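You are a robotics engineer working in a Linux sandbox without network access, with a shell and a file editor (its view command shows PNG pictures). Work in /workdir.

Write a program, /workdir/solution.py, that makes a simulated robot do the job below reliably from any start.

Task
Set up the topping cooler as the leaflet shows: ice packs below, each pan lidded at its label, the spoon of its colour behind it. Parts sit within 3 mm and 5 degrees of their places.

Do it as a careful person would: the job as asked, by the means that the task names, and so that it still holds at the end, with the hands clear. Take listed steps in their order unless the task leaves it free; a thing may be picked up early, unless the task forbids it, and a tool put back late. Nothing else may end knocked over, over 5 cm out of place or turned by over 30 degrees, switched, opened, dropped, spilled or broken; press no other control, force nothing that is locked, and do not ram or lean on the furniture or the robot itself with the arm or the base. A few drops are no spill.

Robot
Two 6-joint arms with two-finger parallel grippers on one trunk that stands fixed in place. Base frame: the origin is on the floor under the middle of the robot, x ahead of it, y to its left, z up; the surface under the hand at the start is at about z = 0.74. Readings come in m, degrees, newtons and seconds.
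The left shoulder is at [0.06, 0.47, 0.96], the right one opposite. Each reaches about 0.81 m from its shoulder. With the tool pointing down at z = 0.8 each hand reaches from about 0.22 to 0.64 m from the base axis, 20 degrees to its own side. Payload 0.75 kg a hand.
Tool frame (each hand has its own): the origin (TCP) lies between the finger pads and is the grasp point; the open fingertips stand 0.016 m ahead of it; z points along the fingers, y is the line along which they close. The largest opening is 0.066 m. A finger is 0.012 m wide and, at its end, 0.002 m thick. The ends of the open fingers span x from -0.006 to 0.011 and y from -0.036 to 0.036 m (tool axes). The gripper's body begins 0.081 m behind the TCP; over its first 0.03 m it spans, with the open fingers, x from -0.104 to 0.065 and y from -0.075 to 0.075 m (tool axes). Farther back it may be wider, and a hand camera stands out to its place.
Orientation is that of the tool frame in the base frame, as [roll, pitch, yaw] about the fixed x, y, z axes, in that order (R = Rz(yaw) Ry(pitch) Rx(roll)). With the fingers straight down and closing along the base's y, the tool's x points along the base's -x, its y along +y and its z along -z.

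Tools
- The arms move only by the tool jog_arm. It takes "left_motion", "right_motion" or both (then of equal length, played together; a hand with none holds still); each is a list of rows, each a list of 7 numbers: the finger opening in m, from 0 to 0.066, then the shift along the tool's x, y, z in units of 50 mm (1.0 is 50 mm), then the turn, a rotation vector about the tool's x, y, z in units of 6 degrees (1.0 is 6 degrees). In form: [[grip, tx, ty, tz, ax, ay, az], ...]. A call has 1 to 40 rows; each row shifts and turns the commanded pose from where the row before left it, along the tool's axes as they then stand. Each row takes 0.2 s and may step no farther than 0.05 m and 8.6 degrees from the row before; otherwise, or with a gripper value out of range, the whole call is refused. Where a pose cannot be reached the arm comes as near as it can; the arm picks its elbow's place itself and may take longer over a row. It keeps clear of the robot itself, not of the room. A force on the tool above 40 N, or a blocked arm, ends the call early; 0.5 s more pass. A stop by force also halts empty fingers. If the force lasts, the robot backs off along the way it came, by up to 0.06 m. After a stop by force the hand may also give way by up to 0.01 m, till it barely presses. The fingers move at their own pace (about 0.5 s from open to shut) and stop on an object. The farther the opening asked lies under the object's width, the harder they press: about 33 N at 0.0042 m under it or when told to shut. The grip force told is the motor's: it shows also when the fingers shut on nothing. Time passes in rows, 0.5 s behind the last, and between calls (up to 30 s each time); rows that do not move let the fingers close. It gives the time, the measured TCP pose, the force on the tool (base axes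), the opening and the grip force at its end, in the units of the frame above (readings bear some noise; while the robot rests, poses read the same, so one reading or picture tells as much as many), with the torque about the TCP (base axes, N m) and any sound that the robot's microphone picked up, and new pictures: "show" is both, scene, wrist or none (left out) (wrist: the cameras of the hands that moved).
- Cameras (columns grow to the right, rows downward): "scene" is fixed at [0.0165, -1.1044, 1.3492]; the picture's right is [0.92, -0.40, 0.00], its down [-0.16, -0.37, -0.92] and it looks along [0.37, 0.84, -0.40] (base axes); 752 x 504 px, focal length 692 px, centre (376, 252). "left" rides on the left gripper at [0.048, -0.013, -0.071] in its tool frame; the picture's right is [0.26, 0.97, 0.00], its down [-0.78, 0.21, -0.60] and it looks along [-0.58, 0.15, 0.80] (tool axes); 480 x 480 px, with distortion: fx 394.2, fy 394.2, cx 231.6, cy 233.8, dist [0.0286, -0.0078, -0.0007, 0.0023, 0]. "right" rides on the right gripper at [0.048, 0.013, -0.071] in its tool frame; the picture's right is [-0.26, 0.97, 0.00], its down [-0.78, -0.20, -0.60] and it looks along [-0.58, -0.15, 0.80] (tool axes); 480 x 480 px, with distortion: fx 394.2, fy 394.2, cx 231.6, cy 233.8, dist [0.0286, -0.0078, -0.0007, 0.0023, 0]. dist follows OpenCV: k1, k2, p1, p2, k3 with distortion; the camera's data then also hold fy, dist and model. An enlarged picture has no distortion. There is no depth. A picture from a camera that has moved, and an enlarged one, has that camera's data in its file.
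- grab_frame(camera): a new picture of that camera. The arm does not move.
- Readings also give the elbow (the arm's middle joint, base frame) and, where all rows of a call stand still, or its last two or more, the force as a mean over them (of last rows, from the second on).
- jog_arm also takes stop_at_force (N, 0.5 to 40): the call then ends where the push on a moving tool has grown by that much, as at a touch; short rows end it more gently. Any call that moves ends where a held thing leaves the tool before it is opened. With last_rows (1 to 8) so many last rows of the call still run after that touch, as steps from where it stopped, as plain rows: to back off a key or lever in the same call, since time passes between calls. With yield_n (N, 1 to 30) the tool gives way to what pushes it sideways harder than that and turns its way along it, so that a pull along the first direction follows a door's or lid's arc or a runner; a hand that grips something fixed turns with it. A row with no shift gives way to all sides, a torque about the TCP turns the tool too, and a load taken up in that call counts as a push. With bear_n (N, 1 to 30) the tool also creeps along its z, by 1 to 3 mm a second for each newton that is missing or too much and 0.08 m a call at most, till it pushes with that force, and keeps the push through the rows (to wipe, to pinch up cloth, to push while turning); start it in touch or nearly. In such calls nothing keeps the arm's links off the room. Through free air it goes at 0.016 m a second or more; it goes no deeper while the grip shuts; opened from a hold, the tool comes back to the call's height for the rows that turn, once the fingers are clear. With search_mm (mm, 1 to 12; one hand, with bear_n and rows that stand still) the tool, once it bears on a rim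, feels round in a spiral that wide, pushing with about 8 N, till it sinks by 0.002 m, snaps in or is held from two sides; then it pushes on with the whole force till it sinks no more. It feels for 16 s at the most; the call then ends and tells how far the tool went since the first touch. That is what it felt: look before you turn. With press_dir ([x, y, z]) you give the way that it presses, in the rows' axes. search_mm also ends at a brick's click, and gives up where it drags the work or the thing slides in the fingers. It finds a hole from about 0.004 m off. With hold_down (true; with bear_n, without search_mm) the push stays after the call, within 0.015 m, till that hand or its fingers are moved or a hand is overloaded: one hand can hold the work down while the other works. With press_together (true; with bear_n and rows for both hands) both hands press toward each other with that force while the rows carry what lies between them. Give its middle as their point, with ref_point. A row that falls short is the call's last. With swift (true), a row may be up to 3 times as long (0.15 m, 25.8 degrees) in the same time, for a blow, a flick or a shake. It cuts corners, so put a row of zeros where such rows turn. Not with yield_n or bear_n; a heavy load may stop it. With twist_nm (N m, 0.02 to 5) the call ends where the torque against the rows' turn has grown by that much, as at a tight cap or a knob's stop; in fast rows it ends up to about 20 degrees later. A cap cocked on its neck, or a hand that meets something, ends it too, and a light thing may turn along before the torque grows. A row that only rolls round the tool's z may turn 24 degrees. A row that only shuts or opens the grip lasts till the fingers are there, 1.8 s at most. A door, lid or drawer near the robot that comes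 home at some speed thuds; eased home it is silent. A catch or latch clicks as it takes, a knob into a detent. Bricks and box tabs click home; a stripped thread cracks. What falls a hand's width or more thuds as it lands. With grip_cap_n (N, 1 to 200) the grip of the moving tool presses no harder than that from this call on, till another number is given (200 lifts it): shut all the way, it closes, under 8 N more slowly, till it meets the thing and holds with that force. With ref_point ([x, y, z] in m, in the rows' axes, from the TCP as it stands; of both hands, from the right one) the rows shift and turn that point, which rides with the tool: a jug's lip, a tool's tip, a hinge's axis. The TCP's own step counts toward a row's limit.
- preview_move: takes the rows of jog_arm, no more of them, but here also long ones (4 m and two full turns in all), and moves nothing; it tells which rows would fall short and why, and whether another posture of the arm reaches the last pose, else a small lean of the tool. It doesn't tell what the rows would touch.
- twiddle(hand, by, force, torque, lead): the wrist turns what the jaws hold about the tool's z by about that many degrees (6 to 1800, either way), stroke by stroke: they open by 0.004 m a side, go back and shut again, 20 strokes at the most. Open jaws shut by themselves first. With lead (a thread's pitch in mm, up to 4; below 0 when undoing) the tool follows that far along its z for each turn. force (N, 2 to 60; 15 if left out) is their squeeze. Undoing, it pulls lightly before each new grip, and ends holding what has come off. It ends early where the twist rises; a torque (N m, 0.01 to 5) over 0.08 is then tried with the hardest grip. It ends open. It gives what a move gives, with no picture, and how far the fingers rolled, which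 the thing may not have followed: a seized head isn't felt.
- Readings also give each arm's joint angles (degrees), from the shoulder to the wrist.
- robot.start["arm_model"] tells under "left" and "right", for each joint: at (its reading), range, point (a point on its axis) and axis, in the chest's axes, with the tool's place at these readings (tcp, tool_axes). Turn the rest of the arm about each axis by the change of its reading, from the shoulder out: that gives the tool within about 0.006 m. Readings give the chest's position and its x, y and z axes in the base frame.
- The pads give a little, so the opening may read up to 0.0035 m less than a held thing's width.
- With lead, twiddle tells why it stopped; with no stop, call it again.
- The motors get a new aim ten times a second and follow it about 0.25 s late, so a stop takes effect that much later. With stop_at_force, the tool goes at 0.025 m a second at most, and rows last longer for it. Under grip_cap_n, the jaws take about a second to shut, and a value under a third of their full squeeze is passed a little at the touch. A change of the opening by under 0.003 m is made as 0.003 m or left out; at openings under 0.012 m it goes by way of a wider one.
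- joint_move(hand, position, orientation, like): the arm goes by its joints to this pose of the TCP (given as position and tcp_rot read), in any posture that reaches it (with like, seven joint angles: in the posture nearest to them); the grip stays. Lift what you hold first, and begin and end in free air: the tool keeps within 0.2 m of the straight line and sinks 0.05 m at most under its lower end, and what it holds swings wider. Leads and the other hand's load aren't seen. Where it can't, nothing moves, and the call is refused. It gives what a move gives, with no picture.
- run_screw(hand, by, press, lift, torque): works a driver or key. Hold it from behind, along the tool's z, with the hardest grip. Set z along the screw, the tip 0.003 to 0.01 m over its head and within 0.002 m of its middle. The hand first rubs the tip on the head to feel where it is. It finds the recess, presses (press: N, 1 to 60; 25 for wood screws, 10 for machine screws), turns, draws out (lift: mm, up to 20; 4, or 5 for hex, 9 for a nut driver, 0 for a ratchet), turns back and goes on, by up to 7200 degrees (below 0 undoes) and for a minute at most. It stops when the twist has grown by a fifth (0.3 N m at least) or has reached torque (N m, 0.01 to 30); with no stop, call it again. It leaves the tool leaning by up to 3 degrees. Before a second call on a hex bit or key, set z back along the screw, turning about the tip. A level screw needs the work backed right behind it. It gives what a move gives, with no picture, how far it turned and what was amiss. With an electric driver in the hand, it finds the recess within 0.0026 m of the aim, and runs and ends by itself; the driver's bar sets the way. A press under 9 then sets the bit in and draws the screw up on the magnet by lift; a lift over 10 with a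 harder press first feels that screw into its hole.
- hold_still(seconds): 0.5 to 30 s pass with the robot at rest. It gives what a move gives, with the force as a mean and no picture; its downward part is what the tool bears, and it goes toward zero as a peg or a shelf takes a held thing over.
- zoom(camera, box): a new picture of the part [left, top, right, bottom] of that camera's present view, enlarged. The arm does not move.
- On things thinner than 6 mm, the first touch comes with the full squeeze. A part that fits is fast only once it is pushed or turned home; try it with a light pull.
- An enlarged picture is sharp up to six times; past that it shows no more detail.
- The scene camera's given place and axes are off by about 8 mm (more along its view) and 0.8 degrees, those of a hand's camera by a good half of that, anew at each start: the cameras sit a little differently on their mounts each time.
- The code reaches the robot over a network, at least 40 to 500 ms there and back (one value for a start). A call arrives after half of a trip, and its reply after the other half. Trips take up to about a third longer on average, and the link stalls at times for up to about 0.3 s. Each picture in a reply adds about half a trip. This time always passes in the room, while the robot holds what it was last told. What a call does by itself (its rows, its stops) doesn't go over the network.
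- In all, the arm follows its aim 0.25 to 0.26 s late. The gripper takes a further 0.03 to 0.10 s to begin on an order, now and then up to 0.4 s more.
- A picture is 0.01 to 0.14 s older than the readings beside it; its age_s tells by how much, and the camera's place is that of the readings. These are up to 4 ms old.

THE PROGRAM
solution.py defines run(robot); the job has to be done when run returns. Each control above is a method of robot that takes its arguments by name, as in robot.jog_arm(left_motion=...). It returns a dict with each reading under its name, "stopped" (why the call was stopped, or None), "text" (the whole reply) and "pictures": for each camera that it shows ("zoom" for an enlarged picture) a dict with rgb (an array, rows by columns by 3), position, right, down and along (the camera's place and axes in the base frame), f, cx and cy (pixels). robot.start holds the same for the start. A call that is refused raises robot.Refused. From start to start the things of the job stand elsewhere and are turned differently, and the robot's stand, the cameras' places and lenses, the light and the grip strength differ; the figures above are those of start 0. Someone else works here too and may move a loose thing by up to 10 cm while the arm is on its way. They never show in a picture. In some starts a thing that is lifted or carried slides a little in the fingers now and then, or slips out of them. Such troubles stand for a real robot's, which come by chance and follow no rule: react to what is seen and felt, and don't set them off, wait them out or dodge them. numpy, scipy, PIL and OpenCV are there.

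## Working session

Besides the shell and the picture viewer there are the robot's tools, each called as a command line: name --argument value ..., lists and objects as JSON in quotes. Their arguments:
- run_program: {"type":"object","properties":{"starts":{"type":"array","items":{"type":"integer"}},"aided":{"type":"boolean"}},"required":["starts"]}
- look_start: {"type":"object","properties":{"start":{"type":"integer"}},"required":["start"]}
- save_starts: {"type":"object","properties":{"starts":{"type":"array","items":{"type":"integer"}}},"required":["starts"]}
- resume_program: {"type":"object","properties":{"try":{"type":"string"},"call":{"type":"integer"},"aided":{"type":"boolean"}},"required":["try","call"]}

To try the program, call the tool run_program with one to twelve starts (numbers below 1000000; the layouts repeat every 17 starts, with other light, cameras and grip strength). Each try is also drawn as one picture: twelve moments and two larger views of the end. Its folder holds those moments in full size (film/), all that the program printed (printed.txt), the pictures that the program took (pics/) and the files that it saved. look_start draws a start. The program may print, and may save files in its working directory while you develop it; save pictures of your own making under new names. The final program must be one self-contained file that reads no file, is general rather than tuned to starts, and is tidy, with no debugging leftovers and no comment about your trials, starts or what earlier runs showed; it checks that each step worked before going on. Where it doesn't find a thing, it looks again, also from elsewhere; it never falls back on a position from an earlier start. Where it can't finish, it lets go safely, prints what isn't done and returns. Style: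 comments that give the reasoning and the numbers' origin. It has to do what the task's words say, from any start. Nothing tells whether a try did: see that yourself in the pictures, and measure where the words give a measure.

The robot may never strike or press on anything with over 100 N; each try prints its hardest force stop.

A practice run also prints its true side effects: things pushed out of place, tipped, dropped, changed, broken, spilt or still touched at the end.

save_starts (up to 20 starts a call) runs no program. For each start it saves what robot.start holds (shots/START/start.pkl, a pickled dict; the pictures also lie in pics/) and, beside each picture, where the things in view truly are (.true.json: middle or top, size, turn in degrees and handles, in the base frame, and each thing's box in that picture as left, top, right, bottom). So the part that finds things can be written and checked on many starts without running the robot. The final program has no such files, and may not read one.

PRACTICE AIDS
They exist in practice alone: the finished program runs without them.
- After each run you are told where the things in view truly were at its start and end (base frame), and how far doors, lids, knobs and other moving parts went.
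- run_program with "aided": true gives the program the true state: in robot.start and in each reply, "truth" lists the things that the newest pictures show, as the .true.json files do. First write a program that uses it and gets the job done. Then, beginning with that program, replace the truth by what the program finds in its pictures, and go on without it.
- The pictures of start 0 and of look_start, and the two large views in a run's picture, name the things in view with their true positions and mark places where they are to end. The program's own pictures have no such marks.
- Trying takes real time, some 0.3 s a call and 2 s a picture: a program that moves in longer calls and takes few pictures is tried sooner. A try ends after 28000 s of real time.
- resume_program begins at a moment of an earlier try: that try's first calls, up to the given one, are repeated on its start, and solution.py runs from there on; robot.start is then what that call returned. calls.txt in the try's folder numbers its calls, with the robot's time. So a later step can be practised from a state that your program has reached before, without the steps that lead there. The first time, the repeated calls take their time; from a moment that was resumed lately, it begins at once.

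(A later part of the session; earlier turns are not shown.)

```bash
cd /workdir && cat src/p3_belief.py src/p4_vision.py src/p5_arm.py
```

```text
# ---------------------------------------------------------------------------- estimation

class Unknown:
    """Six estimated numbers: a pose (corrected in its own axes) or six joint angles."""

    def __init__(self, value, index):
        self.value, self.index = value, index

    def plus(self, d):
        return self.value + d if self.value.ndim == 1 else self.value @ twist(d)


class Belief:
    """A Kalman filter over the arms' errors, the cameras' mounts and the things' poses."""

    # What is left of a picture's pose when all else is right: the readings' own unsteadiness.
    JITTER = np.diag(sigmas(0.12, 0.04) ** 2)

    def __init__(self):
        self.cov, self.unknowns = np.zeros((0, 0)), []

    def new(self, value, sigma):
        unknown = Unknown(value, np.arange(6) + len(self.cov))
        self.cov = block_diag(self.cov, np.diag(np.square(sigma)))
        self.unknowns.append(unknown)
        return unknown

    def forget(self, unknown, sigma, about=np.eye(4), keep=0.0):
        """Let an unknown change by sigma, keeping that share of what is known of it.

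        For a pose, sigma holds in the axes and about the origin of the frame 'about'.
        """
        R, p = about[:3, :3], about[:3, 3]
        A = np.block([[R, np.cross(p, R.T).T], [np.zeros((3, 3)), R]])
        self.cov[unknown.index] *= keep
        self.cov[:, unknown.index] *= keep
        self.cov[np.ix_(unknown.index, unknown.index)] += A @ np.diag(np.square(sigma)) @ A.T

    def snapshot(self):
        return self.cov.copy(), [(unknown, unknown.value) for unknown in self.unknowns]

    def restore(self, snapshot):
        self.cov, self.unknowns = snapshot[0].copy(), [unknown for unknown, _ in snapshot[1]]
        for unknown, value in snapshot[1]:
            unknown.value = value

    def linearise(self, model, unknowns):
        """The pose that model() gives, and how it changes with everything estimated."""
        M, J = model(), np.zeros((6, len(self.cov)))
        back = inv(M)
        for unknown in unknowns:
            saved = unknown.value
            for column, d in zip(unknown.index, np.eye(6) * 1e-5):
                unknown.value = unknown.plus(d)
                D = back @ model()
                J[:, column] = np.array([*D[:3, 3], D[2, 1], D[0, 2], D[1, 0]]) / 1e-5
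                unknown.value = saved
        return M, J

    def expect(self, model, unknowns):
        M, J = self.linearise(model, unknowns)
        return M, J @ self.cov @ J.T + self.JITTER

    def fuse(self, model, unknowns, found, information):
        """Take in a fit.  It has weighed the expectation already, so the state is moved onto it."""
        saved = [u.value for u in self.unknowns]
        step = np.zeros(len(self.cov))
        for _ in range(3):
            M, J = self.linearise(model, unknowns)
            PJ = self.cov @ J.T
            C = J @ PJ + self.JITTER
            step = PJ @ np.linalg.solve(C, between(M, found) + J @ step)
            for unknown, value in zip(self.unknowns, saved):
                unknown.value = value
                unknown.value = unknown.plus(step[unknown.index])
        self.cov -= PJ @ np.linalg.solve(np.eye(6) + information @ C, information) @ PJ.T
        self.cov = (self.cov + self.cov.T) / 2


# ---------------------------------------------------------------------------- pictures

Samples = namedtuple('Samples', 'edge point pixel normal tint')
Fit = namedtuple('Fit', 'pose information support count')


def camera_pose(picture):
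    u, _, v = np.linalg.svd(np.c_[picture['right'], picture['down'], picture['along']])
    return pose(picture['position'], u @ v)


class View:
    """An undistorted picture, with the camera's name and both arms' readings at its time."""

    def __init__(self, picture, camera, readings):
        self.camera, self.readings = camera, readings
        self.depth = self.classes = None        # worked out when first needed
        rgb, self.f = picture['rgb'], picture['f']
        self.centre = np.array([picture['cx'], picture['cy']]) - 0.5    # given from the pixel's corner
        self.size = np.array(rgb.shape[1::-1])
        if 'dist' in picture:
            ideal = np.array([[self.f, 0, self.centre[0]], [0, self.f, self.centre[1]], [0, 0, 1]])
            lens = ideal.copy()
            lens[1, 1] = picture.get('fy', self.f)
            maps = cv2.initUndistortRectifyMap(lens, np.array(picture['dist'], float), None, ideal,
                                               rgb.shape[1::-1], cv2.CV_32FC1)
            rgb = cv2.remap(rgb, *maps, cv2.INTER_CUBIC, borderMode=cv2.BORDER_REPLICATE)
        self.image = cv2.GaussianBlur(rgb.astype(np.float32), (0, 0), 0.7)
        # Most of any picture is plain surface, so the median slope is that of the grain.
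        slope = np.linalg.norm(self.image[::3, 2:] - self.image[::3, :-2], axis=2) / 2
        self.grain = max(float(np.median(slope)), 0.6)

    def project(self, points):
        """Pixels of points that are given in the camera's axes."""
        return points[..., :2] / np.maximum(points[..., 2:], 1e-3) * self.f + self.centre

    def colours(self, pixels, image=None):
        pixels = pixels.astype(np.float32)
        return cv2.remap(self.image if image is None else image, pixels[..., 0], pixels[..., 1],
                         cv2.INTER_LINEAR, borderMode=cv2.BORDER_REPLICATE)

    def inside(self, points, border=4):
        pixel = self.project(points)
        return (points[..., 2] > 0.02) & (pixel > border).all(-1) & (pixel < self.size - 1 - border).all(-1)


def edge_samples(shape, view, M, visible, spacing=7):
    """Points every few pixels along the edges that should show when the shape is at M in the camera."""
    eye = inv(M)[:3, 3]
    sight = unit(eye - (shape.a + shape.b) / 2)
    face, side = (sight * shape.face).sum(1), (sight * shape.side).sum(1)
    outline, crease = (face > 0) != (side > 0), (face > 0.1) & (side > 0.1)
    shows = np.select([shape.show == 'mark', shape.show == 'outline', shape.show == 'crease'],
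                      [face > 0.15, outline, crease], outline | crease)
    length = np.linalg.norm(view.project(apply(M, shape.a)) - view.project(apply(M, shape.b)), axis=1)
    counts = np.where(shows, np.clip(length / spacing, 1, 80), 0).astype(int)
    edge = np.repeat(np.arange(len(counts)), counts)
    t = np.concatenate([(np.arange(n) + 0.5) / max(n, 1) for n in counts])
    run = (shape.b - shape.a)[edge]
    point = shape.a[edge] + run * t[:, None]
    # Outward, as the camera sees it: a rounded edge shows one radius that way from its axis.
    outward = unit(np.cross(run, eye - point))
    flat = ((shape.show == 'mark') | ~outline)[:, None]
    outward *= np.sign((outward * np.where(flat, shape.side, shape.face + shape.side)[edge]).sum(1))[:, None]
    point = point + outward * shape.radius[edge, None]
    keep = view.inside(apply(M, point)) & ~behind_boxes(point, eye, shape.boxes, -shape.roundness)
    keep[keep] = visible(apply(M, point[keep]))
    edge, point, run, outward = edge[keep], point[keep], run[keep], outward[keep]
    pixel = view.project(apply(M, point))
    normal = unit(view.project(apply(M, point + unit(run) * MM)) - pixel)[:, ::-1] * (-1, 1)
    normal *= np.sign(((view.project(apply(M, point + outward * MM)) - pixel) * normal).sum(1))[:, None]
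    return Samples(edge, point, pixel, normal, shape.tint[edge])


def edge_jacobian(view, M, samples):
    """How far each sample moves across its edge, in pixels, as the shape shifts and turns."""
    p, n = apply(M, samples.point), samples.normal
    g = (np.c_[n, -(n * p[:, :2]).sum(1) / p[:, 2]] * view.f / p[:, 2:]) @ M[:3, :3]
    return np.c_[g, np.cross(samples.point, g)]


def edge_peaks(view, samples, reach):
    """For each sample and each pixel within reach across its edge: how sure an edge is there
    (0 to 1), and its exact offset."""
    steps = np.arange(-reach - 2, reach + 3)
    line = samples.pixel[:, None] + steps[:, None] * samples.normal[:, None]
    along = (samples.normal[:, ::-1] * (1, -1))[:, None]
    profile = sum(view.colours(line + k * along) for k in (-2, 0, 2)) / 3
    drop = (profile[:, :-2] - profile[:, 2:]) / 2
    slope = np.where(samples.tint.any(1)[:, None], np.maximum((drop * samples.tint[:, None]).sum(2), 0),
                     np.linalg.norm(drop, axis=2))
    before, here, after = slope[:, :-2], slope[:, 1:-1], slope[:, 2:]
    excess = np.maximum(here - 1.3 * view.grain, 0) * ((here >= before) & (here > after))
    exact = steps[2:-2] + np.clip((before - after) / 2 / np.minimum(before - 2 * here + after, -1e-6), -1, 1)
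    return excess / (excess + 3 + 2 * view.grain), exact


def search_edges(shape, view, M, cov, visible):
    """The pose within the expected scatter at which most of the shape's edges meet edges.

    Parts have parallel edges a few mm apart, which trap a plain descent.  So a crowd of guesses
    climbs on the edge evidence, first smeared widely, then ever less.
    """
    samples = edge_samples(shape, view, M, visible, spacing=11)
    if len(samples.edge) < 8:
        return M, 0
    J = edge_jacobian(view, M, samples)
    scatter = np.sqrt(np.einsum('ij,jk,ik->i', J, cov, J).mean())
    if scatter < 0.9:
        return M, 0
    reach = int(min(4 * scatter + 4, 130))
    evidence = edge_peaks(view, samples, reach)[0].astype(np.float32)
    weight = np.bincount(samples.edge)[samples.edge] ** -0.5       # short edges count too
    weight /= weight.sum()
    rng, precision = np.random.default_rng(0), np.linalg.inv(cov)
    crowd = rng.standard_normal((1200, 6)) @ np.linalg.cholesky(cov).T * rng.uniform(0.3, 1.5, (1200, 1))
    for smear in np.geomspace(max(scatter / 3, 1.3), 1.2, 4):
        field = evidence.copy()
        for k in range(1, min(int(2.5 * smear) + 1, reach)):
            faded = evidence * np.exp(-0.5 * (k / smear) ** 2)
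            field[:, k:] = np.maximum(field[:, k:], faded[:, :-k])
            field[:, :-k] = np.maximum(field[:, :-k], faded[:, k:])
        field[:, [0, -1]] = 0

        def score(guesses):
            column = np.clip(guesses @ J.T + reach + 0.5, 0, 2 * reach).astype(int)
            unlikely = np.einsum('ij,jk,ik->i', guesses, precision, guesses)
            return field[np.arange(len(J)), column] @ weight - 0.002 * unlikely

        stride = np.linalg.cholesky(np.linalg.inv(precision * 4 + (J.T * weight) @ J / smear ** 2))
        scores = score(crowd)
        for _ in range(6):
            trial = crowd + rng.standard_normal(crowd.shape) @ stride.T * rng.uniform(0.1, 0.9, (len(crowd), 1))
            trial_scores = score(trial)
            crowd = np.where((trial_scores > scores)[:, None], trial, crowd)
            scores = np.maximum(scores, trial_scores)
        best = np.argsort(-scores)[:len(crowd) // 3]
        crowd = np.tile(crowd[best], (2, 1))
    return M @ twist(crowd[0]), np.abs(J @ crowd[0]).max()


def fit_edges(shape, view, expected, cov, visible):
    """Fit a shape's pose in the camera to the picture; None if too little of it shows."""
    M, moved = search_edges(shape, view, expected, cov, visible)
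    if moved > 15:      # the search is linear in the pose, so a long way needs a second go
        M = search_edges(shape, view, M, cov / 6, visible)[0]
    precision = np.linalg.inv(cov)
    for reach in (4, 3, 2):
        samples = edge_samples(shape, view, M, visible)
        if len(samples.edge) < 12:
            return None
        evidence, exact = edge_peaks(view, samples, reach)
        pick = np.arange(len(evidence)), (evidence * np.exp(-(exact / reach) ** 2)).argmax(1)
        sure, offset = evidence[pick], exact[pick]
        # An edge is good to 0.3 pixel and its drawing to 0.15 mm, for all its samples alike: it
        # tells a place and a direction, however long it is.
        noise = np.hypot(0.3, 0.15 * MM * view.f / apply(M, samples.point)[:, 2])
        count = np.bincount(samples.edge)[samples.edge]
        J, start, d = edge_jacobian(view, M, samples), between(expected, M), np.zeros(6)
        for _ in range(4):
            miss = offset - J @ d
            weight = sure * 2 / np.maximum(count, 4) / (noise ** 2 + miss ** 2)
            information = (J.T * weight) @ J
            d = np.linalg.solve(information + precision, J.T @ (weight * offset) - precision @ start)
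        M = M @ twist(d)
    support = np.average(sure * (np.abs(miss) < 0.6 + noise), weights=count ** -0.5)
    return Fit(M, information, float(support), len(miss))


# ---------------------------------------------------------------------------- one arm

Reading = namedtuple('Reading', 'joints opening')


class Arm:
    """Kinematics, body and control of one arm.

    Joints: waist, shoulder, elbow, forearm roll, wrist pitch, wrist roll.  'Read' angles are what
    the motors tell; true angles add an offset that is fixed for a start and a small sway that
    changes as the arm moves.
    """

    UPPER, FORE, HAND = np.array([0.05955, 0, 0.3]), 0.3, 0.2       # link lengths of the arm model
    # The joints' ranges less a reserve for their lag.  The elbow is straight at 11 degrees; under
    # 30 the height of the hand can no longer be controlled to a few mm.
    LOW = np.array([-170, -98, 30, -170, -100, -170]) * DEG
    HIGH = np.array([170, 68.5, 170, 170, 122, 170]) * DEG
    SPARE = np.array([3, 3, 14, 3, 3, 3]) * DEG     # by how much they may be passed on the way
    OFFSET = np.array([0.7, 0.8, 0.8, 3.5, 3.5, 4.0]) * DEG
    SWAY = np.array([0.06, 0.08, 0.1, 0.17, 0.17, 0.17]) * DEG
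    FINE = np.array([0.03, 0.04, 0.06, 0.1, 0.1, 0.15]) * DEG       # worth 0.3 mm at the part

    def __init__(self, robot, belief, name):
        self.robot, self.belief, self.name = robot, belief, name
        self.side = 1 if name == 'left' else -1
        self.shoulder = np.array([0.06, 0.47 * self.side, 0.96])
        self.offset = belief.new(np.zeros(6), self.OFFSET)
        self.sway = belief.new(np.zeros(6), self.SWAY)
        self.joints, self.skins = None, {}
        self.sense, self.bias, self.fix = np.zeros((3, 6))
        self.note(robot.start)
        # The camera's given place on the hand, and its true one, which is off most along the view.
        self.given_mount = inv(self.read_pose(robot.start)) @ camera_pose(robot.start['pictures'][name])
        self.mount = belief.new(self.given_mount, sigmas(np.array([3, 3, 6]), 0.45))
        self.command, self.synced = self.fk(self.joints), False
        self.order, self.load, self.grip = OPEN, None, None     # opening asked for, thing held, and how

    # ---- geometry

    def frames(self, q):
        """Poses of the upper arm, the forearm and the tool."""
        upper = pose(self.shoulder, rot_z(q[0]) @ rot_y(q[1]))
        fore = upper @ pose(self.UPPER, rot_y(q[2]))
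        R = fore[:3, :3] @ rot_z(q[3]) @ rot_y(q[4]) @ rot_z(q[5])
        return upper, fore, pose(fore[:3, 3] + fore[:3, 2] * self.FORE + R[:, 2] * self.HAND, R)

    def fk(self, q):
        return self.frames(q)[2]

    def wrist(self, T):
        """The wrist's place, from the shoulder."""
        return T[:3, 3] - self.HAND * T[:3, 2] - self.shoulder

    def ik(self, T, bend):
        """Joint angles with the wrist bent down (1) or up (-1); None beyond the reach."""
        w, upper = self.wrist(T), np.linalg.norm(self.UPPER)
        d = np.linalg.norm(w)
        if not 0.05 < d < upper + self.FORE - 1e-4:
            return None
        waist, rise = np.arctan2(w[1], w[0]), np.arcsin(w[2] / d)
        at_shoulder = np.arccos((upper ** 2 + d * d - self.FORE ** 2) / (2 * upper * d))
        at_wrist = np.arccos((self.FORE ** 2 + d * d - upper ** 2) / (2 * self.FORE * d))
        shoulder = np.arctan2(self.UPPER[2], self.UPPER[0]) - rise - at_shoulder
        forearm = np.pi / 2 - rise + at_wrist
        M = (rot_z(waist) @ rot_y(forearm)).T @ T[:3, :3]
        return np.array([waist, shoulder, forearm - shoulder, np.arctan2(bend * M[1, 2], bend * M[0, 2]),
                         bend * np.arccos(np.clip(M[2, 2], -1, 1)), np.arctan2(bend * M[2, 1], -bend * M[2, 0])])

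    def allowed(self, q, excess=0.0):
        read = q - self.offset.value
        return bool((read > self.LOW - excess).all() and (read < self.HIGH + excess).all())

    def reach(self, T, bend):
        """Joint angles for working at T, or None.  A nearly straight wrist makes the rolls whirl."""
        q = self.ik(T, bend)
        return q if q is not None and self.allowed(q) and abs(q[4] - self.offset.value[4]) > 14 * DEG else None

    def finger_blocks(self, opening):
        blocks = [[[[finger_point(side, opening, depth, across, outer) for depth in span] for across in (-1, 1)]
                   for outer in (False, True)] for side in (-1, 1) for span in ((0, 14), (14, 46), (46, 70))]
        return list(np.array(blocks) * MM)

    def hand_blocks(self, opening):
        """Fingers, their carriages, the rail and its plate, the camera, the motor, the bracket
        opposite the camera, and the wrist."""
        half, y = opening / MM / 2, -13 * self.side
        boxes = [((-24, half + 4, -76), (28, half + 23, -46)), ((-24, -half - 23, -76), (28, -half - 4, -46)),
                 ((-16, -76, -101), (24, 76, -76)), ((-30, -76, -102), (36, 76, -96)),
                 ((24, y - 13, -97), (67, y + 13, -69)), ((-30, -36, -150), (36, 36, -102)),
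                 ((-108, -23, -145), (-30, 23, -99)), ((-30, -36, -225), (30, 36, -150))]
        return self.finger_blocks(opening) + [corners(*box) * MM for box in boxes]

    UPPER_BLOCK = corners((-40, -45, -30), (75, 45, 330)) * MM
    FORE_BLOCK = corners((-33, -38, -30), (33, 38, 310)) * MM
    FORE_SKIN = skin(FORE_BLOCK, 22 * MM)

    def blocks(self, q, opening):
        upper, fore, tool = self.frames(q)
        return ([apply(tool, b) for b in self.hand_blocks(opening)]
                + [apply(fore, self.FORE_BLOCK), apply(upper, self.UPPER_BLOCK)])

    def body(self, q, opening):
        """Points on hand and forearm, and the margin that each needs: none at the fingertips,
        whose place is known best, and up to 5 mm farther back."""
        key = round(opening / MM)
        if key not in self.skins:
            spacing = [8] * 6 + [14] * 6 + [20] * 2
            points = np.concatenate([skin(b, s * MM) for b, s in zip(self.hand_blocks(key * MM), spacing)])
            margin = np.r_[np.clip((4 * MM - points[:, 2]) * 0.05, 0, 5 * MM), np.full(len(self.FORE_SKIN), 5 * MM)]
            self.skins[key] = points, margin
        points, margin = self.skins[key]
        _, fore, tool = self.frames(q)
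        return np.r_[apply(tool, points), apply(fore, self.FORE_SKIN)], margin

    # ---- readings

    def read_pose(self, reply):
        R = Rotation.from_euler('xyz', reply[self.name + '_tcp_rot'], degrees=True).as_matrix()
        return pose(reply[self.name + '_position'], R)

    def note(self, reply):
        mirror = np.array([-self.side, 1, 1, -self.side, 1, -self.side])
        rough = np.array(reply[self.name + '_joint angles'])[[0, 1, 3, 4, 5, 6]] * mirror * DEG
        joints = self.refined(self.read_pose(reply), rough) + self.fix
        if self.joints is not None:
            self.unsettle(np.exp(-np.linalg.norm(joints - self.joints) / (40 * DEG)))
        self.joints, self.opening = joints, reply[self.name + '_gripper_width']

    def note_picture(self, picture):
        """A picture's pose differs from the readings by a fraction of a mm.  Things are measured
        from the pictures, so the readings are brought in line with the latest."""
        joints = self.refined(camera_pose(picture) @ inv(self.given_mount), self.joints)
        self.fix = np.clip(self.fix + joints - self.joints, -0.3 * DEG, 0.3 * DEG)
        self.joints = joints

    def refined(self, T, rough):
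        """The joint readings come in steps of 0.1 degree, a mm at the tool; the pose is finer."""
        fine = self.ik(T, np.sign(rough[4]))
        return fine if fine is not None and np.abs(fine - rough).max() < 2.5 * DEG else rough

    def unsettle(self, keep):
        self.sway.value = self.sway.value * keep
        self.belief.forget(self.sway, self.SWAY * np.sqrt(1 - keep ** 2), keep=keep)

    def true_joints(self, read=None):
        return (self.joints if read is None else read) + self.offset.value + self.sway.value

    def tool(self, read=None):
        return self.fk(self.true_joints(read))

    def pose(self, readings=None):
        return self.tool(readings and readings[self.name].joints)

    def unknowns(self):
        return [self.offset, self.sway]

    def bend(self):
        return 1 if self.true_joints()[4] >= 0 else -1

    # ---- control

    def lag(self, q):
        """How far each joint's command must lead the joint.

        A joint sticks within a band that widens and sinks with the weight it carries, so the
        lead depends on the way it turns.  What this misses is learnt as bias.
        """
        _, fore, tool = self.frames(q)
        out = rot_z(q[0])[:, 0]
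        elbow, wrist = (fore[:3, 3] - self.shoulder) @ out, self.wrist(tool) @ out
        hand = 0.063 * tool[:3, 2] @ out
        weight = np.array([0, 0.75 * elbow + 1.05 * wrist + hand, 1.05 * (wrist - elbow) + hand, 0, 0, 0])   # kg m
        band = np.array([0.27, 0, 0, 0.17, 0.12, 0.4]) + np.array([0, 1.17, 1.3, 0, 0, 0]) * np.abs(weight)
        return (self.sense * band - 1.88 * weight) * DEG + self.bias

    def rows_to(self, aim):
        """Rows from the present command to a new one, within a row's limits of 0.05 m and 8.6 degrees."""
        step = between(self.command, aim)
        n = int(max(np.linalg.norm(step[:3]) / 0.045, np.linalg.norm(step[3:]) / (8 * DEG))) + 1
        self.command = aim
        return [[self.order, *(rot(step[3:] * k / n).T @ step[:3] / n / 0.05), *(step[3:] / n / (6 * DEG))]
                for k in range(n)]

    def rows_along(self, path):
        error, turning_point, rows = self.offset.value + self.sway.value, self.true_joints(), []
        for q in path:
            turned = np.abs(q - turning_point) > self.FINE
            self.sense = np.where(turned, np.sign(q - turning_point), self.sense)
            turning_point = np.where(turned, q, turning_point)
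            rows += self.rows_to(self.fk(q - error + self.lag(q)))
        return rows

    def learn(self, goal, gain):
        """Correct the lead by a share of what is missing at the goal."""
        missing = np.clip(goal - self.true_joints(), -1.5 * DEG, 1.5 * DEG)
        self.bias = np.clip(self.bias + gain * missing, -3 * DEG, 3 * DEG)

    def marks(self):
        """The points, in tool axes, whose places count: the load's corners, else the fingertips."""
        if self.load:
            return apply(self.load.estimate.value, self.load.shape.corners)
        return np.array([[0, -self.opening / 2, 16 * MM], [0, self.opening / 2, 16 * MM]])

    def miss(self, T, q):
        """For each mark, the way from posture q to the tool pose T.  Height counts half, as the
        parts' play is sideways."""
        return (apply(T, self.marks()) - apply(self.fk(q), self.marks())) * (1, 1, 0.5)

    def corrected(self, T):
        """The posture that brings the marks to T with little turning.  Each turn brings new scatter,
        so one that moves the marks by under 20 mm a radian is not worth making."""
        q = self.true_joints()
        miss = self.miss(T, q)
        J = np.array([(miss - self.miss(T, q + d)).ravel() / 1e-5 for d in np.eye(6) * 1e-5])
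        return q + np.linalg.solve(J @ J.T + len(miss) * 0.02 ** 2 * np.eye(6), J @ miss.ravel())
```

```bash
cd /workdir && cat src/p6_world.py
```

```text
# ---------------------------------------------------------------------------- the robot in its room

# The share of a thing's edges that has to be borne out; chance gives about 0.15, a true fit over 0.4.
SUPPORT = {'cooler': 0.3, 'leaflet': 0.25, 'frame': 0.35, 'stand': 0.35, 'lid': 0.3, 'ice pack': 0.27,
           'pan': 0.28, 'spoon': 0.3}
NOWHERE = np.eye(4)     # a thing that is not found is kept on the floor under the robot, out of the way


class Thing:
    """A thing whose pose is estimated relative to its holder: an arm, another thing, or none."""

    def __init__(self, kind, colour, estimate):
        self.kind, self.colour, self.estimate = kind, colour, estimate
        self.shape, self.rank, self.holder = SHAPES[kind], list(SHAPES).index(kind), None
        self.name = f'{colour} {kind}' if colour else kind
        self.taken_from = NOWHERE

    def pose(self, readings=None):
        return self.holder.pose(readings) @ self.estimate.value if self.holder else self.estimate.value

    def unknowns(self):
        return [self.estimate] + (self.holder.unknowns() if self.holder else [])

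    def in_hand(self):
        return isinstance(self.holder, Arm)


class World:
    """Both arms, the three cameras and the things: looking, clearance and moving."""

    # The arms' pedestals, and the space between them that the robot keeps its hands out of.
    FIXED = np.array([[[-0.08, y - 0.1, 0.7], [0.17, y + 0.1, 0.9]] for y in (-0.47, 0.47)]
                     + [[[-0.2, -0.8, 0.7], [0.195, 0.8, 0.85]]])

    # While a thing is not found, all under this height counts as taken: a pan on top of the lids.
    CEILING = TABLE + 0.17

    def __init__(self, robot):
        self.robot, self.belief = robot, Belief()
        self.arms = {name: Arm(robot, self.belief, name) for name in ('left', 'right')}
        self.scene = self.belief.new(camera_pose(robot.start['pictures']['scene']), sigmas(np.array([8, 8, 14]), 0.8))
        self.things = []
        self.counter_colour = dict.fromkeys(('scene', 'left', 'right'), np.log([170.0, 155, 130]))
        self.ceiling = self.CEILING

    def other(self, arm):
        return self.arms['right' if arm.name == 'left' else 'left']

    def add(self, kind, colour, T, sigma):
        self.things.append(Thing(kind, colour, self.belief.new(T, sigma)))
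        return self.things[-1]

    def all(self, kind):
        return [thing for thing in self.things if thing.kind == kind]

    def hand_over(self, thing, holder, doubt, T=None):
        """Give a thing, where it is or at T, to a new holder."""
        T = thing.pose() if T is None else T
        if thing.in_hand():
            thing.holder.load = None
        elif isinstance(holder, Arm):
            thing.taken_from = T
        thing.holder, thing.estimate.value = holder, inv(holder.pose()) @ T if holder else T
        if thing.in_hand():
            holder.load = thing
        self.belief.forget(thing.estimate, doubt)

    # ---- looking

    def readings(self):
        return {name: Reading(arm.joints, arm.opening) for name, arm in self.arms.items()}

    def camera(self, name, readings=None):
        if name == 'scene':
            return self.scene.value
        arm = self.arms[name]
        return arm.pose(readings) @ arm.mount.value

    def picture(self, camera, centre=None, width=None):
        """A new picture; with centre and width, of that part of the room, enlarged."""
        lens = self.robot.start['pictures'][camera]
        full, reply = np.array(lens['rgb'].shape[1::-1]), None
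        if centre is not None:
            p = apply(inv(self.camera(camera)), centre)
            half = full / 2 * max(lens['f'] * width / max(p[2], 0.02) / full[1], 1 / 6)
            if half[1] < 0.42 * full[1]:
                middle = np.clip(p[:2] / p[2] * lens['f'] + (lens['cx'], lens['cy']), half, full - half)
                reply = self.robot.zoom(camera=camera, box=[int(v) for v in (*(middle - half), *(middle + half))])
        picture = reply['pictures']['zoom'] if reply else self.robot.grab_frame(camera=camera)['pictures'][camera]
        if camera in self.arms:
            self.arms[camera].note_picture(picture)
        return View(picture, camera, self.readings())

    def robot_depth(self, view):
        """For each pixel, how far away the robot's own body blocks the view."""
        if view.depth is not None:
            return view.depth
        back = inv(self.camera(view.camera, view.readings))
        depth = np.full(view.size[::-1], 9.0, np.float32)
        for name, arm in self.arms.items():
            joints, opening = view.readings[name]
            if name == view.camera:
                blocks = [apply(arm.tool(joints), b) for b in arm.finger_blocks(opening)]
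            else:
                blocks = arm.blocks(arm.true_joints(joints), opening)
                blocks.append(corners(*self.FIXED[int(arm.side > 0)]))
            for block in blocks:
                points = apply(back, block).reshape(8, 3)
                if points[:, 2].min() < 0.01 < points[:, 2].max():
                    points = apply(back, skin(block, 10 * MM))
                points = points[points[:, 2] > 0.01]
                if len(points) > 2:
                    hull = cv2.convexHull(np.clip(view.project(points), -9000, 9000).astype(np.int32))
                    layer = np.full_like(depth, 9.0)
                    cv2.fillConvexPoly(layer, hull, float(points[:, 2].min()))
                    np.minimum(depth, layer, out=depth)
        view.depth = cv2.erode(depth, np.ones((13, 13), np.uint8))
        return view.depth

    def visibility(self, view, thing=None):
        """A test for points (in the camera's axes): are they clear of the robot and the other things?"""
        depth, camera = self.robot_depth(view), self.camera(view.camera, view.readings)
        # An edge right beside a part that was put in or on later would be mistaken for that part's.
        others = [(t.shape.boxes, inv(t.pose(view.readings)) @ camera, 2.5 if thing and t.rank > thing.rank else 0.3)
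                  for t in self.things if t is not thing and t.kind != 'leaflet']

        def visible(points):
            pixel = np.clip(view.project(points), 0, view.size - 1).astype(int)
            free = depth[pixel[:, 1], pixel[:, 0]] > points[:, 2]
            # Things rest on each other, so a sight line starts 3 mm in front of its point.
            start = points - unit(points) * 3 * MM
            for boxes, T, grow in others:
                free &= ~behind_boxes(apply(T, start), T[:3, 3], boxes, grow * MM)
            return free
        return visible

    def relation(self, view, thing):
        """The thing's pose in the camera as a function, and the unknowns it depends on."""
        arm = self.arms.get(view.camera)
        unknowns = thing.unknowns() + ([arm.offset, arm.sway, arm.mount] if arm else [self.scene])
        return (lambda: inv(self.camera(view.camera, view.readings)) @ thing.pose(view.readings),
                list(dict.fromkeys(unknowns)))

    def take_in(self, view, thing, fit):
        self.belief.fuse(*self.relation(view, thing), fit.pose, fit.information)

    def fit(self, view, thing, learn=False):
        """Fit a thing where it is expected; with learn, a fit that holds goes into the estimate."""
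        expected, cov = self.belief.expect(*self.relation(view, thing))
        fit = fit_edges(thing.shape, view, expected, cov, self.visibility(view, thing))
        if learn and fit and fit.support > SUPPORT[thing.kind]:
            self.take_in(view, thing, fit)
        return fit

    # ---- clearance

    def obstacles(self, ignore=(), extra=()):
        """(shape, inverse pose) of the things that stand about; extra adds (shape, pose) pairs."""
        standing = [(t.shape, t.pose()) for t in self.things if not t.in_hand() and t not in ignore]
        return [(shape, inv(T)) for shape, T in [*standing, *extra]]

    def distances(self, points, obstacles, limit=0.04, floor=True):
        """Each point's distance from the obstacles and (with floor) the counter, up to the limit."""
        gap = np.minimum(points[:, 2] - (self.ceiling if floor else 0), limit)
        for shape, back in obstacles:
            local = points @ back[:3, :3].T + back[:3, 3]
            near = (np.abs(local - shape.middle) < shape.bounds[1] - shape.middle + limit).all(1)
            if near.any():
                gap[near] = np.minimum(gap[near], box_distance(local[near], shape.boxes))
        near = points[:, 0] < self.FIXED[:, 1, 0].max() + limit
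        gap[near] = np.minimum(gap[near], box_distance(points[near], self.FIXED))
        return gap

    def keep_off(self, arm, postures=None):
        """A search tree of an arm's body, now or in those postures, for the other arm to keep off."""
        postures = [arm.true_joints()] if postures is None else postures
        points = [arm.body(q, OPEN)[0][::3] for q in postures]
        if arm.load:
            points += [apply(arm.fk(q) @ arm.load.estimate.value, arm.load.shape.skin) for q in postures]
        return cKDTree(np.concatenate(points))

    def room(self, arm, q, obstacles, neighbour):
        """Free room round an arm and its load.  Between the arms 20 mm count as none."""
        points, margin = arm.body(q, arm.opening)
        if arm.load:
            carried = apply(arm.fk(q) @ arm.load.estimate.value, arm.load.shape.skin)
            points, margin = np.r_[points, carried], np.r_[margin, np.zeros(len(carried))]
        apart = neighbour.query(points[::3], distance_upper_bound=0.07)[0].min() - 0.02
        return min((self.distances(points, obstacles) - margin).min(), apart)

    # ---- moving

    def jog(self, arm, rows):
        """Play rows.  A stop drops the command, which then has to be set anew in free air."""
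        for first in range(0, len(rows), 40):
            motion = [[float(v) for v in row] for row in rows[first:first + 40]]
            try:
                reply = self.robot.jog_arm(**{arm.name + '_motion': motion})
                why = reply['stopped'] or next((reply[key] for key in reply if 'out of reach' in key), None)
            except self.robot.Refused as refusal:
                why = f'refused: {refusal}'
            if why:
                reply = self.robot.hold_still(seconds=1)    # time for the fingers to shut if they are empty
            for each in self.arms.values():
                each.note(reply)
            if why:
                arm.command, arm.synced = arm.fk(arm.joints), False
            if arm.load and arm.opening < 4 * MM:       # the thinnest grip is 10 mm
                dropped = arm.load
                self.hand_over(dropped, None, sigmas(1, 1))
                raise Lost(dropped, 'has slipped out of the fingers')
            if why:
                raise Trouble(f'the {arm.name} arm was stopped ({why})')

    def follow(self, arm, path):
        """Go through joint postures, one a row, and rest for a row at the last."""
        self.jog(arm, arm.rows_along([*path, path[-1]]))

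    def slide(self, arm, T, step=0.01):
        """Move the tool straight to a pose close by."""
        q = arm.ik(T, arm.bend())
        path = None if q is None else self.line(arm, arm.true_joints(), q, step)
        if path is None:
            raise Trouble(f'the {arm.name} arm is at the end of its reach')
        self.follow(arm, path)
        return q

    def settle(self, arm, T, tolerance, tries=8):
        """Move to a pose close by, and correct till fingertips or load are that close to it."""
        def miss():
            return np.linalg.norm(arm.miss(T, arm.true_joints()), axis=1).max()

        if miss() > 5 * MM:
            arm.learn(self.slide(arm, T), 0.4)
        for k in range(tries):
            if miss() < tolerance:
                break
            goal, arm.sense = arm.corrected(T), np.zeros(6)
            self.follow(arm, [goal])
            arm.learn(goal, 0.4 / (1 + k / 4))      # what is left after some tries is mostly scatter
        return miss()

    def set_fingers(self, arm, opening):
        arm.order = float(np.clip(opening, 0, OPEN))
        self.jog(arm, arm.rows_to(arm.command) * 2)

    def synchronise(self, arm):
        """Rows are relative to a command that is never told; a joint move sets it to a known one."""
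        aim = arm.fk(arm.joints + arm.lag(arm.true_joints()) - arm.bias)
        turn = Rotation.from_matrix(aim[:3, :3]).as_euler('xyz', degrees=True)
        try:
            reply = self.robot.joint_move(hand=arm.name, position=aim[:3, 3].tolist(), orientation=turn.tolist())
        except self.robot.Refused:
            return
        arm.note(reply)
        arm.command, arm.synced, arm.bias = aim, True, np.zeros(6)

    @staticmethod
    def glide(arm, q0, q1, step=0.02):
        """Postures from q0 to q1, all joints turning evenly."""
        far = np.linalg.norm(arm.fk(q0)[:3, 3] - arm.fk(q1)[:3, 3])
        n = int(max(far / step, np.linalg.norm(q1 - q0) / (6 * DEG))) + 1
        return list(np.linspace(q0, q1, n + 1)[1:])

    @staticmethod
    def line(arm, q0, q1, step=0.02):
        """Postures from q0 to q1 with the wrist on a straight line and the hand turning evenly,
        so that a level load stays level; None if the joints cannot do that."""
        A, B = arm.fk(q0), arm.fk(q1)
        turn = rotvec(B[:3, :3] @ A[:3, :3].T)
        w0, w1 = arm.wrist(A), arm.wrist(B)
        for way in (turn, turn - 2 * np.pi * unit(turn)):
            far = max(np.linalg.norm(w1 - w0), np.linalg.norm(B[:3, 3] - A[:3, 3]))
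            n = int(max(far / step, np.linalg.norm(way) / (5 * DEG), np.abs(q1 - q0).max() / (5 * DEG))) + 1
            path = [q0]
            for t in np.arange(1, n + 1) / n:
                R = rot(way * t) @ A[:3, :3]
                q = arm.ik(pose(arm.shoulder + w0 + (w1 - w0) * t + arm.HAND * R[:, 2], R), np.sign(q0[4]))
                if q is None or np.abs(q - path[-1]).max() > 25 * DEG or not arm.allowed(q, arm.SPARE):
                    break
                path.append(q)
            else:
                if np.abs(path[-1] - q1).max() < DEG:
                    return path[1:]
        return None

    @staticmethod
    def raised(arm, q, height, back):
        """The posture with the tool lifted to a height, and drawn back by that much or as the reach demands."""
        T = arm.fk(q)
        w = arm.wrist(T) + UP * max(height - T[2, 3], 0)
        level = np.linalg.norm(w[:2])
        fits = np.sqrt(max(max(0.585, np.linalg.norm(arm.wrist(T))) ** 2 - w[2] ** 2, 0.01))
        w[:2] *= max(min(level - back, fits), min(level, 0.25)) / level
        return arm.ik(shifted(T, w - arm.wrist(T)), np.sign(q[4]))

    def ways(self, arm, start, goal):
        """Postures to pass through, simplest first: straight, up and over, round by the front, and
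        at last by way of random ones over both ends."""
        low, high = sorted(arm.fk(q)[2, 3] for q in (start, goal))
        heights, backs = [low] + [high + h for h in (0, 0.025, 0.05, 0.08, 0.12, 0.17, 0.24)], (0, 0.07, 0.15, 0.25)
        for height, back0, back1 in sorted(itertools.product(heights, backs, backs), key=lambda o: 3 * o[0] + o[1] + o[2]):
            yield [self.raised(arm, q, height, back) for q, back in ((start, 0), (start, back0), (goal, back1), (goal, 0))]
        rng, level = np.random.default_rng(0), arm.load and arm.load.kind == 'pan'

        def over(q):
            T, turn = arm.fk(q), rng.normal(size=3) * (not level, not level, 1.5) * 12 * DEG
            shift = rng.uniform((-0.15, -0.15, 0), (0.1, 0.15, 0.2))
            return arm.ik(pose(T[:3, 3] + shift, rot(turn) @ T[:3, :3]), np.sign(q[4]))

        exits, entries = ([over(q) for _ in range(150)] for q in (start, goal))
        for i, k in sorted(itertools.product(range(150), repeat=2), key=sum):
            yield [exits[i], entries[k]]

    def route(self, arm, goal):
        """A clear path to a posture, or None."""
        start, obstacles, neighbour = arm.true_joints(), self.obstacles(), self.keep_off(self.other(arm))
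        ends = [(arm.fk(q), self.room(arm, q, obstacles, neighbour)) for q in (start, goal)]
        known = {}

        def clear(q):
            # The arm strays by up to 15 mm on the way; near the ends it is slow and may be closer.
            here = arm.fk(q)[:3, 3]
            needed = min(0.018, *[gap - 1.5 * MM + 0.12 * np.linalg.norm(here - T[:3, 3]) for T, gap in ends])
            return self.room(arm, q, obstacles, neighbour) > needed

        def leg(a, b):
            key = a.tobytes() + b.tobytes()
            if key not in known:
                path = self.line(arm, a, b) if arm.load else None
                if path is None and not (arm.load and arm.load.kind == 'pan'):
                    path = self.glide(arm, a, b)
                known[key] = path if path and all(clear(q) for k in (0, 2, 1, 3) for q in path[::-1][k::4]) else None
            return known[key]

        for way in self.ways(arm, start, goal):
            if len(known) > 900:    # about 20 s of searching
                break
            if all(q is not None and arm.allowed(q, arm.SPARE) for q in way):
                stops = [start, *way, goal]
                pairs = [(a, b) for a, b in zip(stops, stops[1:]) if np.abs(a - b).max() > 0.01 * DEG]
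                if all(leg(a, b) for a, b in pairs[-1:] + pairs):
                    # A pause keeps a corner sharp.
                    return [q for a, b in pairs for q in leg(a, b) + [b]] or [goal]
        return None

    def try_travel(self, arm, goal):
        path = None if goal is None else self.route(arm, goal)
        if path is not None:
            self.follow(arm, path)
            if np.abs(arm.true_joints() - goal).max() > 8 * DEG:
                raise Trouble(f'the {arm.name} arm came to another posture than planned')
            arm.learn(goal, np.array([0.7, 0.7, 0.7, 0.4, 0.4, 0.5]))      # the wrist joints mostly scatter
        return path is not None

    def travel(self, arm, goal):
        if not self.try_travel(arm, goal):
            raise Trouble(f'no clear way for the {arm.name} arm')

    def home(self, arm):
        """Park an arm high at its own side, where it neither hides nor hinders anything."""
        parked = arm.ik(pose((0.3, 0.44 * arm.side, 1.15), lean(0, 10 * DEG)), 1)
        if arm.load:    # a turn of the waist alone keeps it level
            parked = self.raised(arm, arm.true_joints(), 1.0, 0)
            if parked is None:
                return
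            parked[0] = 0
        if np.abs(parked - arm.true_joints()).max() > 10 * DEG:
            self.travel(arm, parked)
        if not arm.synced:
            self.synchronise(arm)

    def look_from(self, arm, postures):
        """A picture from each posture that the arm gets to, with the fingers wide so that they hide least."""
        views = []
        for q in postures:
            if self.try_travel(arm, q):
                if arm.order < OPEN:
                    self.set_fingers(arm, OPEN)
                views.append(self.picture(arm.name))
        return views

    @staticmethod
    def aim(arm, target, heading, tilt, distance):
        """The tool pose from which the hand camera sees the target between the fingers."""
        R, mount = lean(heading, tilt), arm.mount.value
        sight = R @ mount[:3, :3] @ unit((0, -0.1, 1))
        return pose(np.asarray(target) - sight * distance - R @ mount[:3, 3], R)
```

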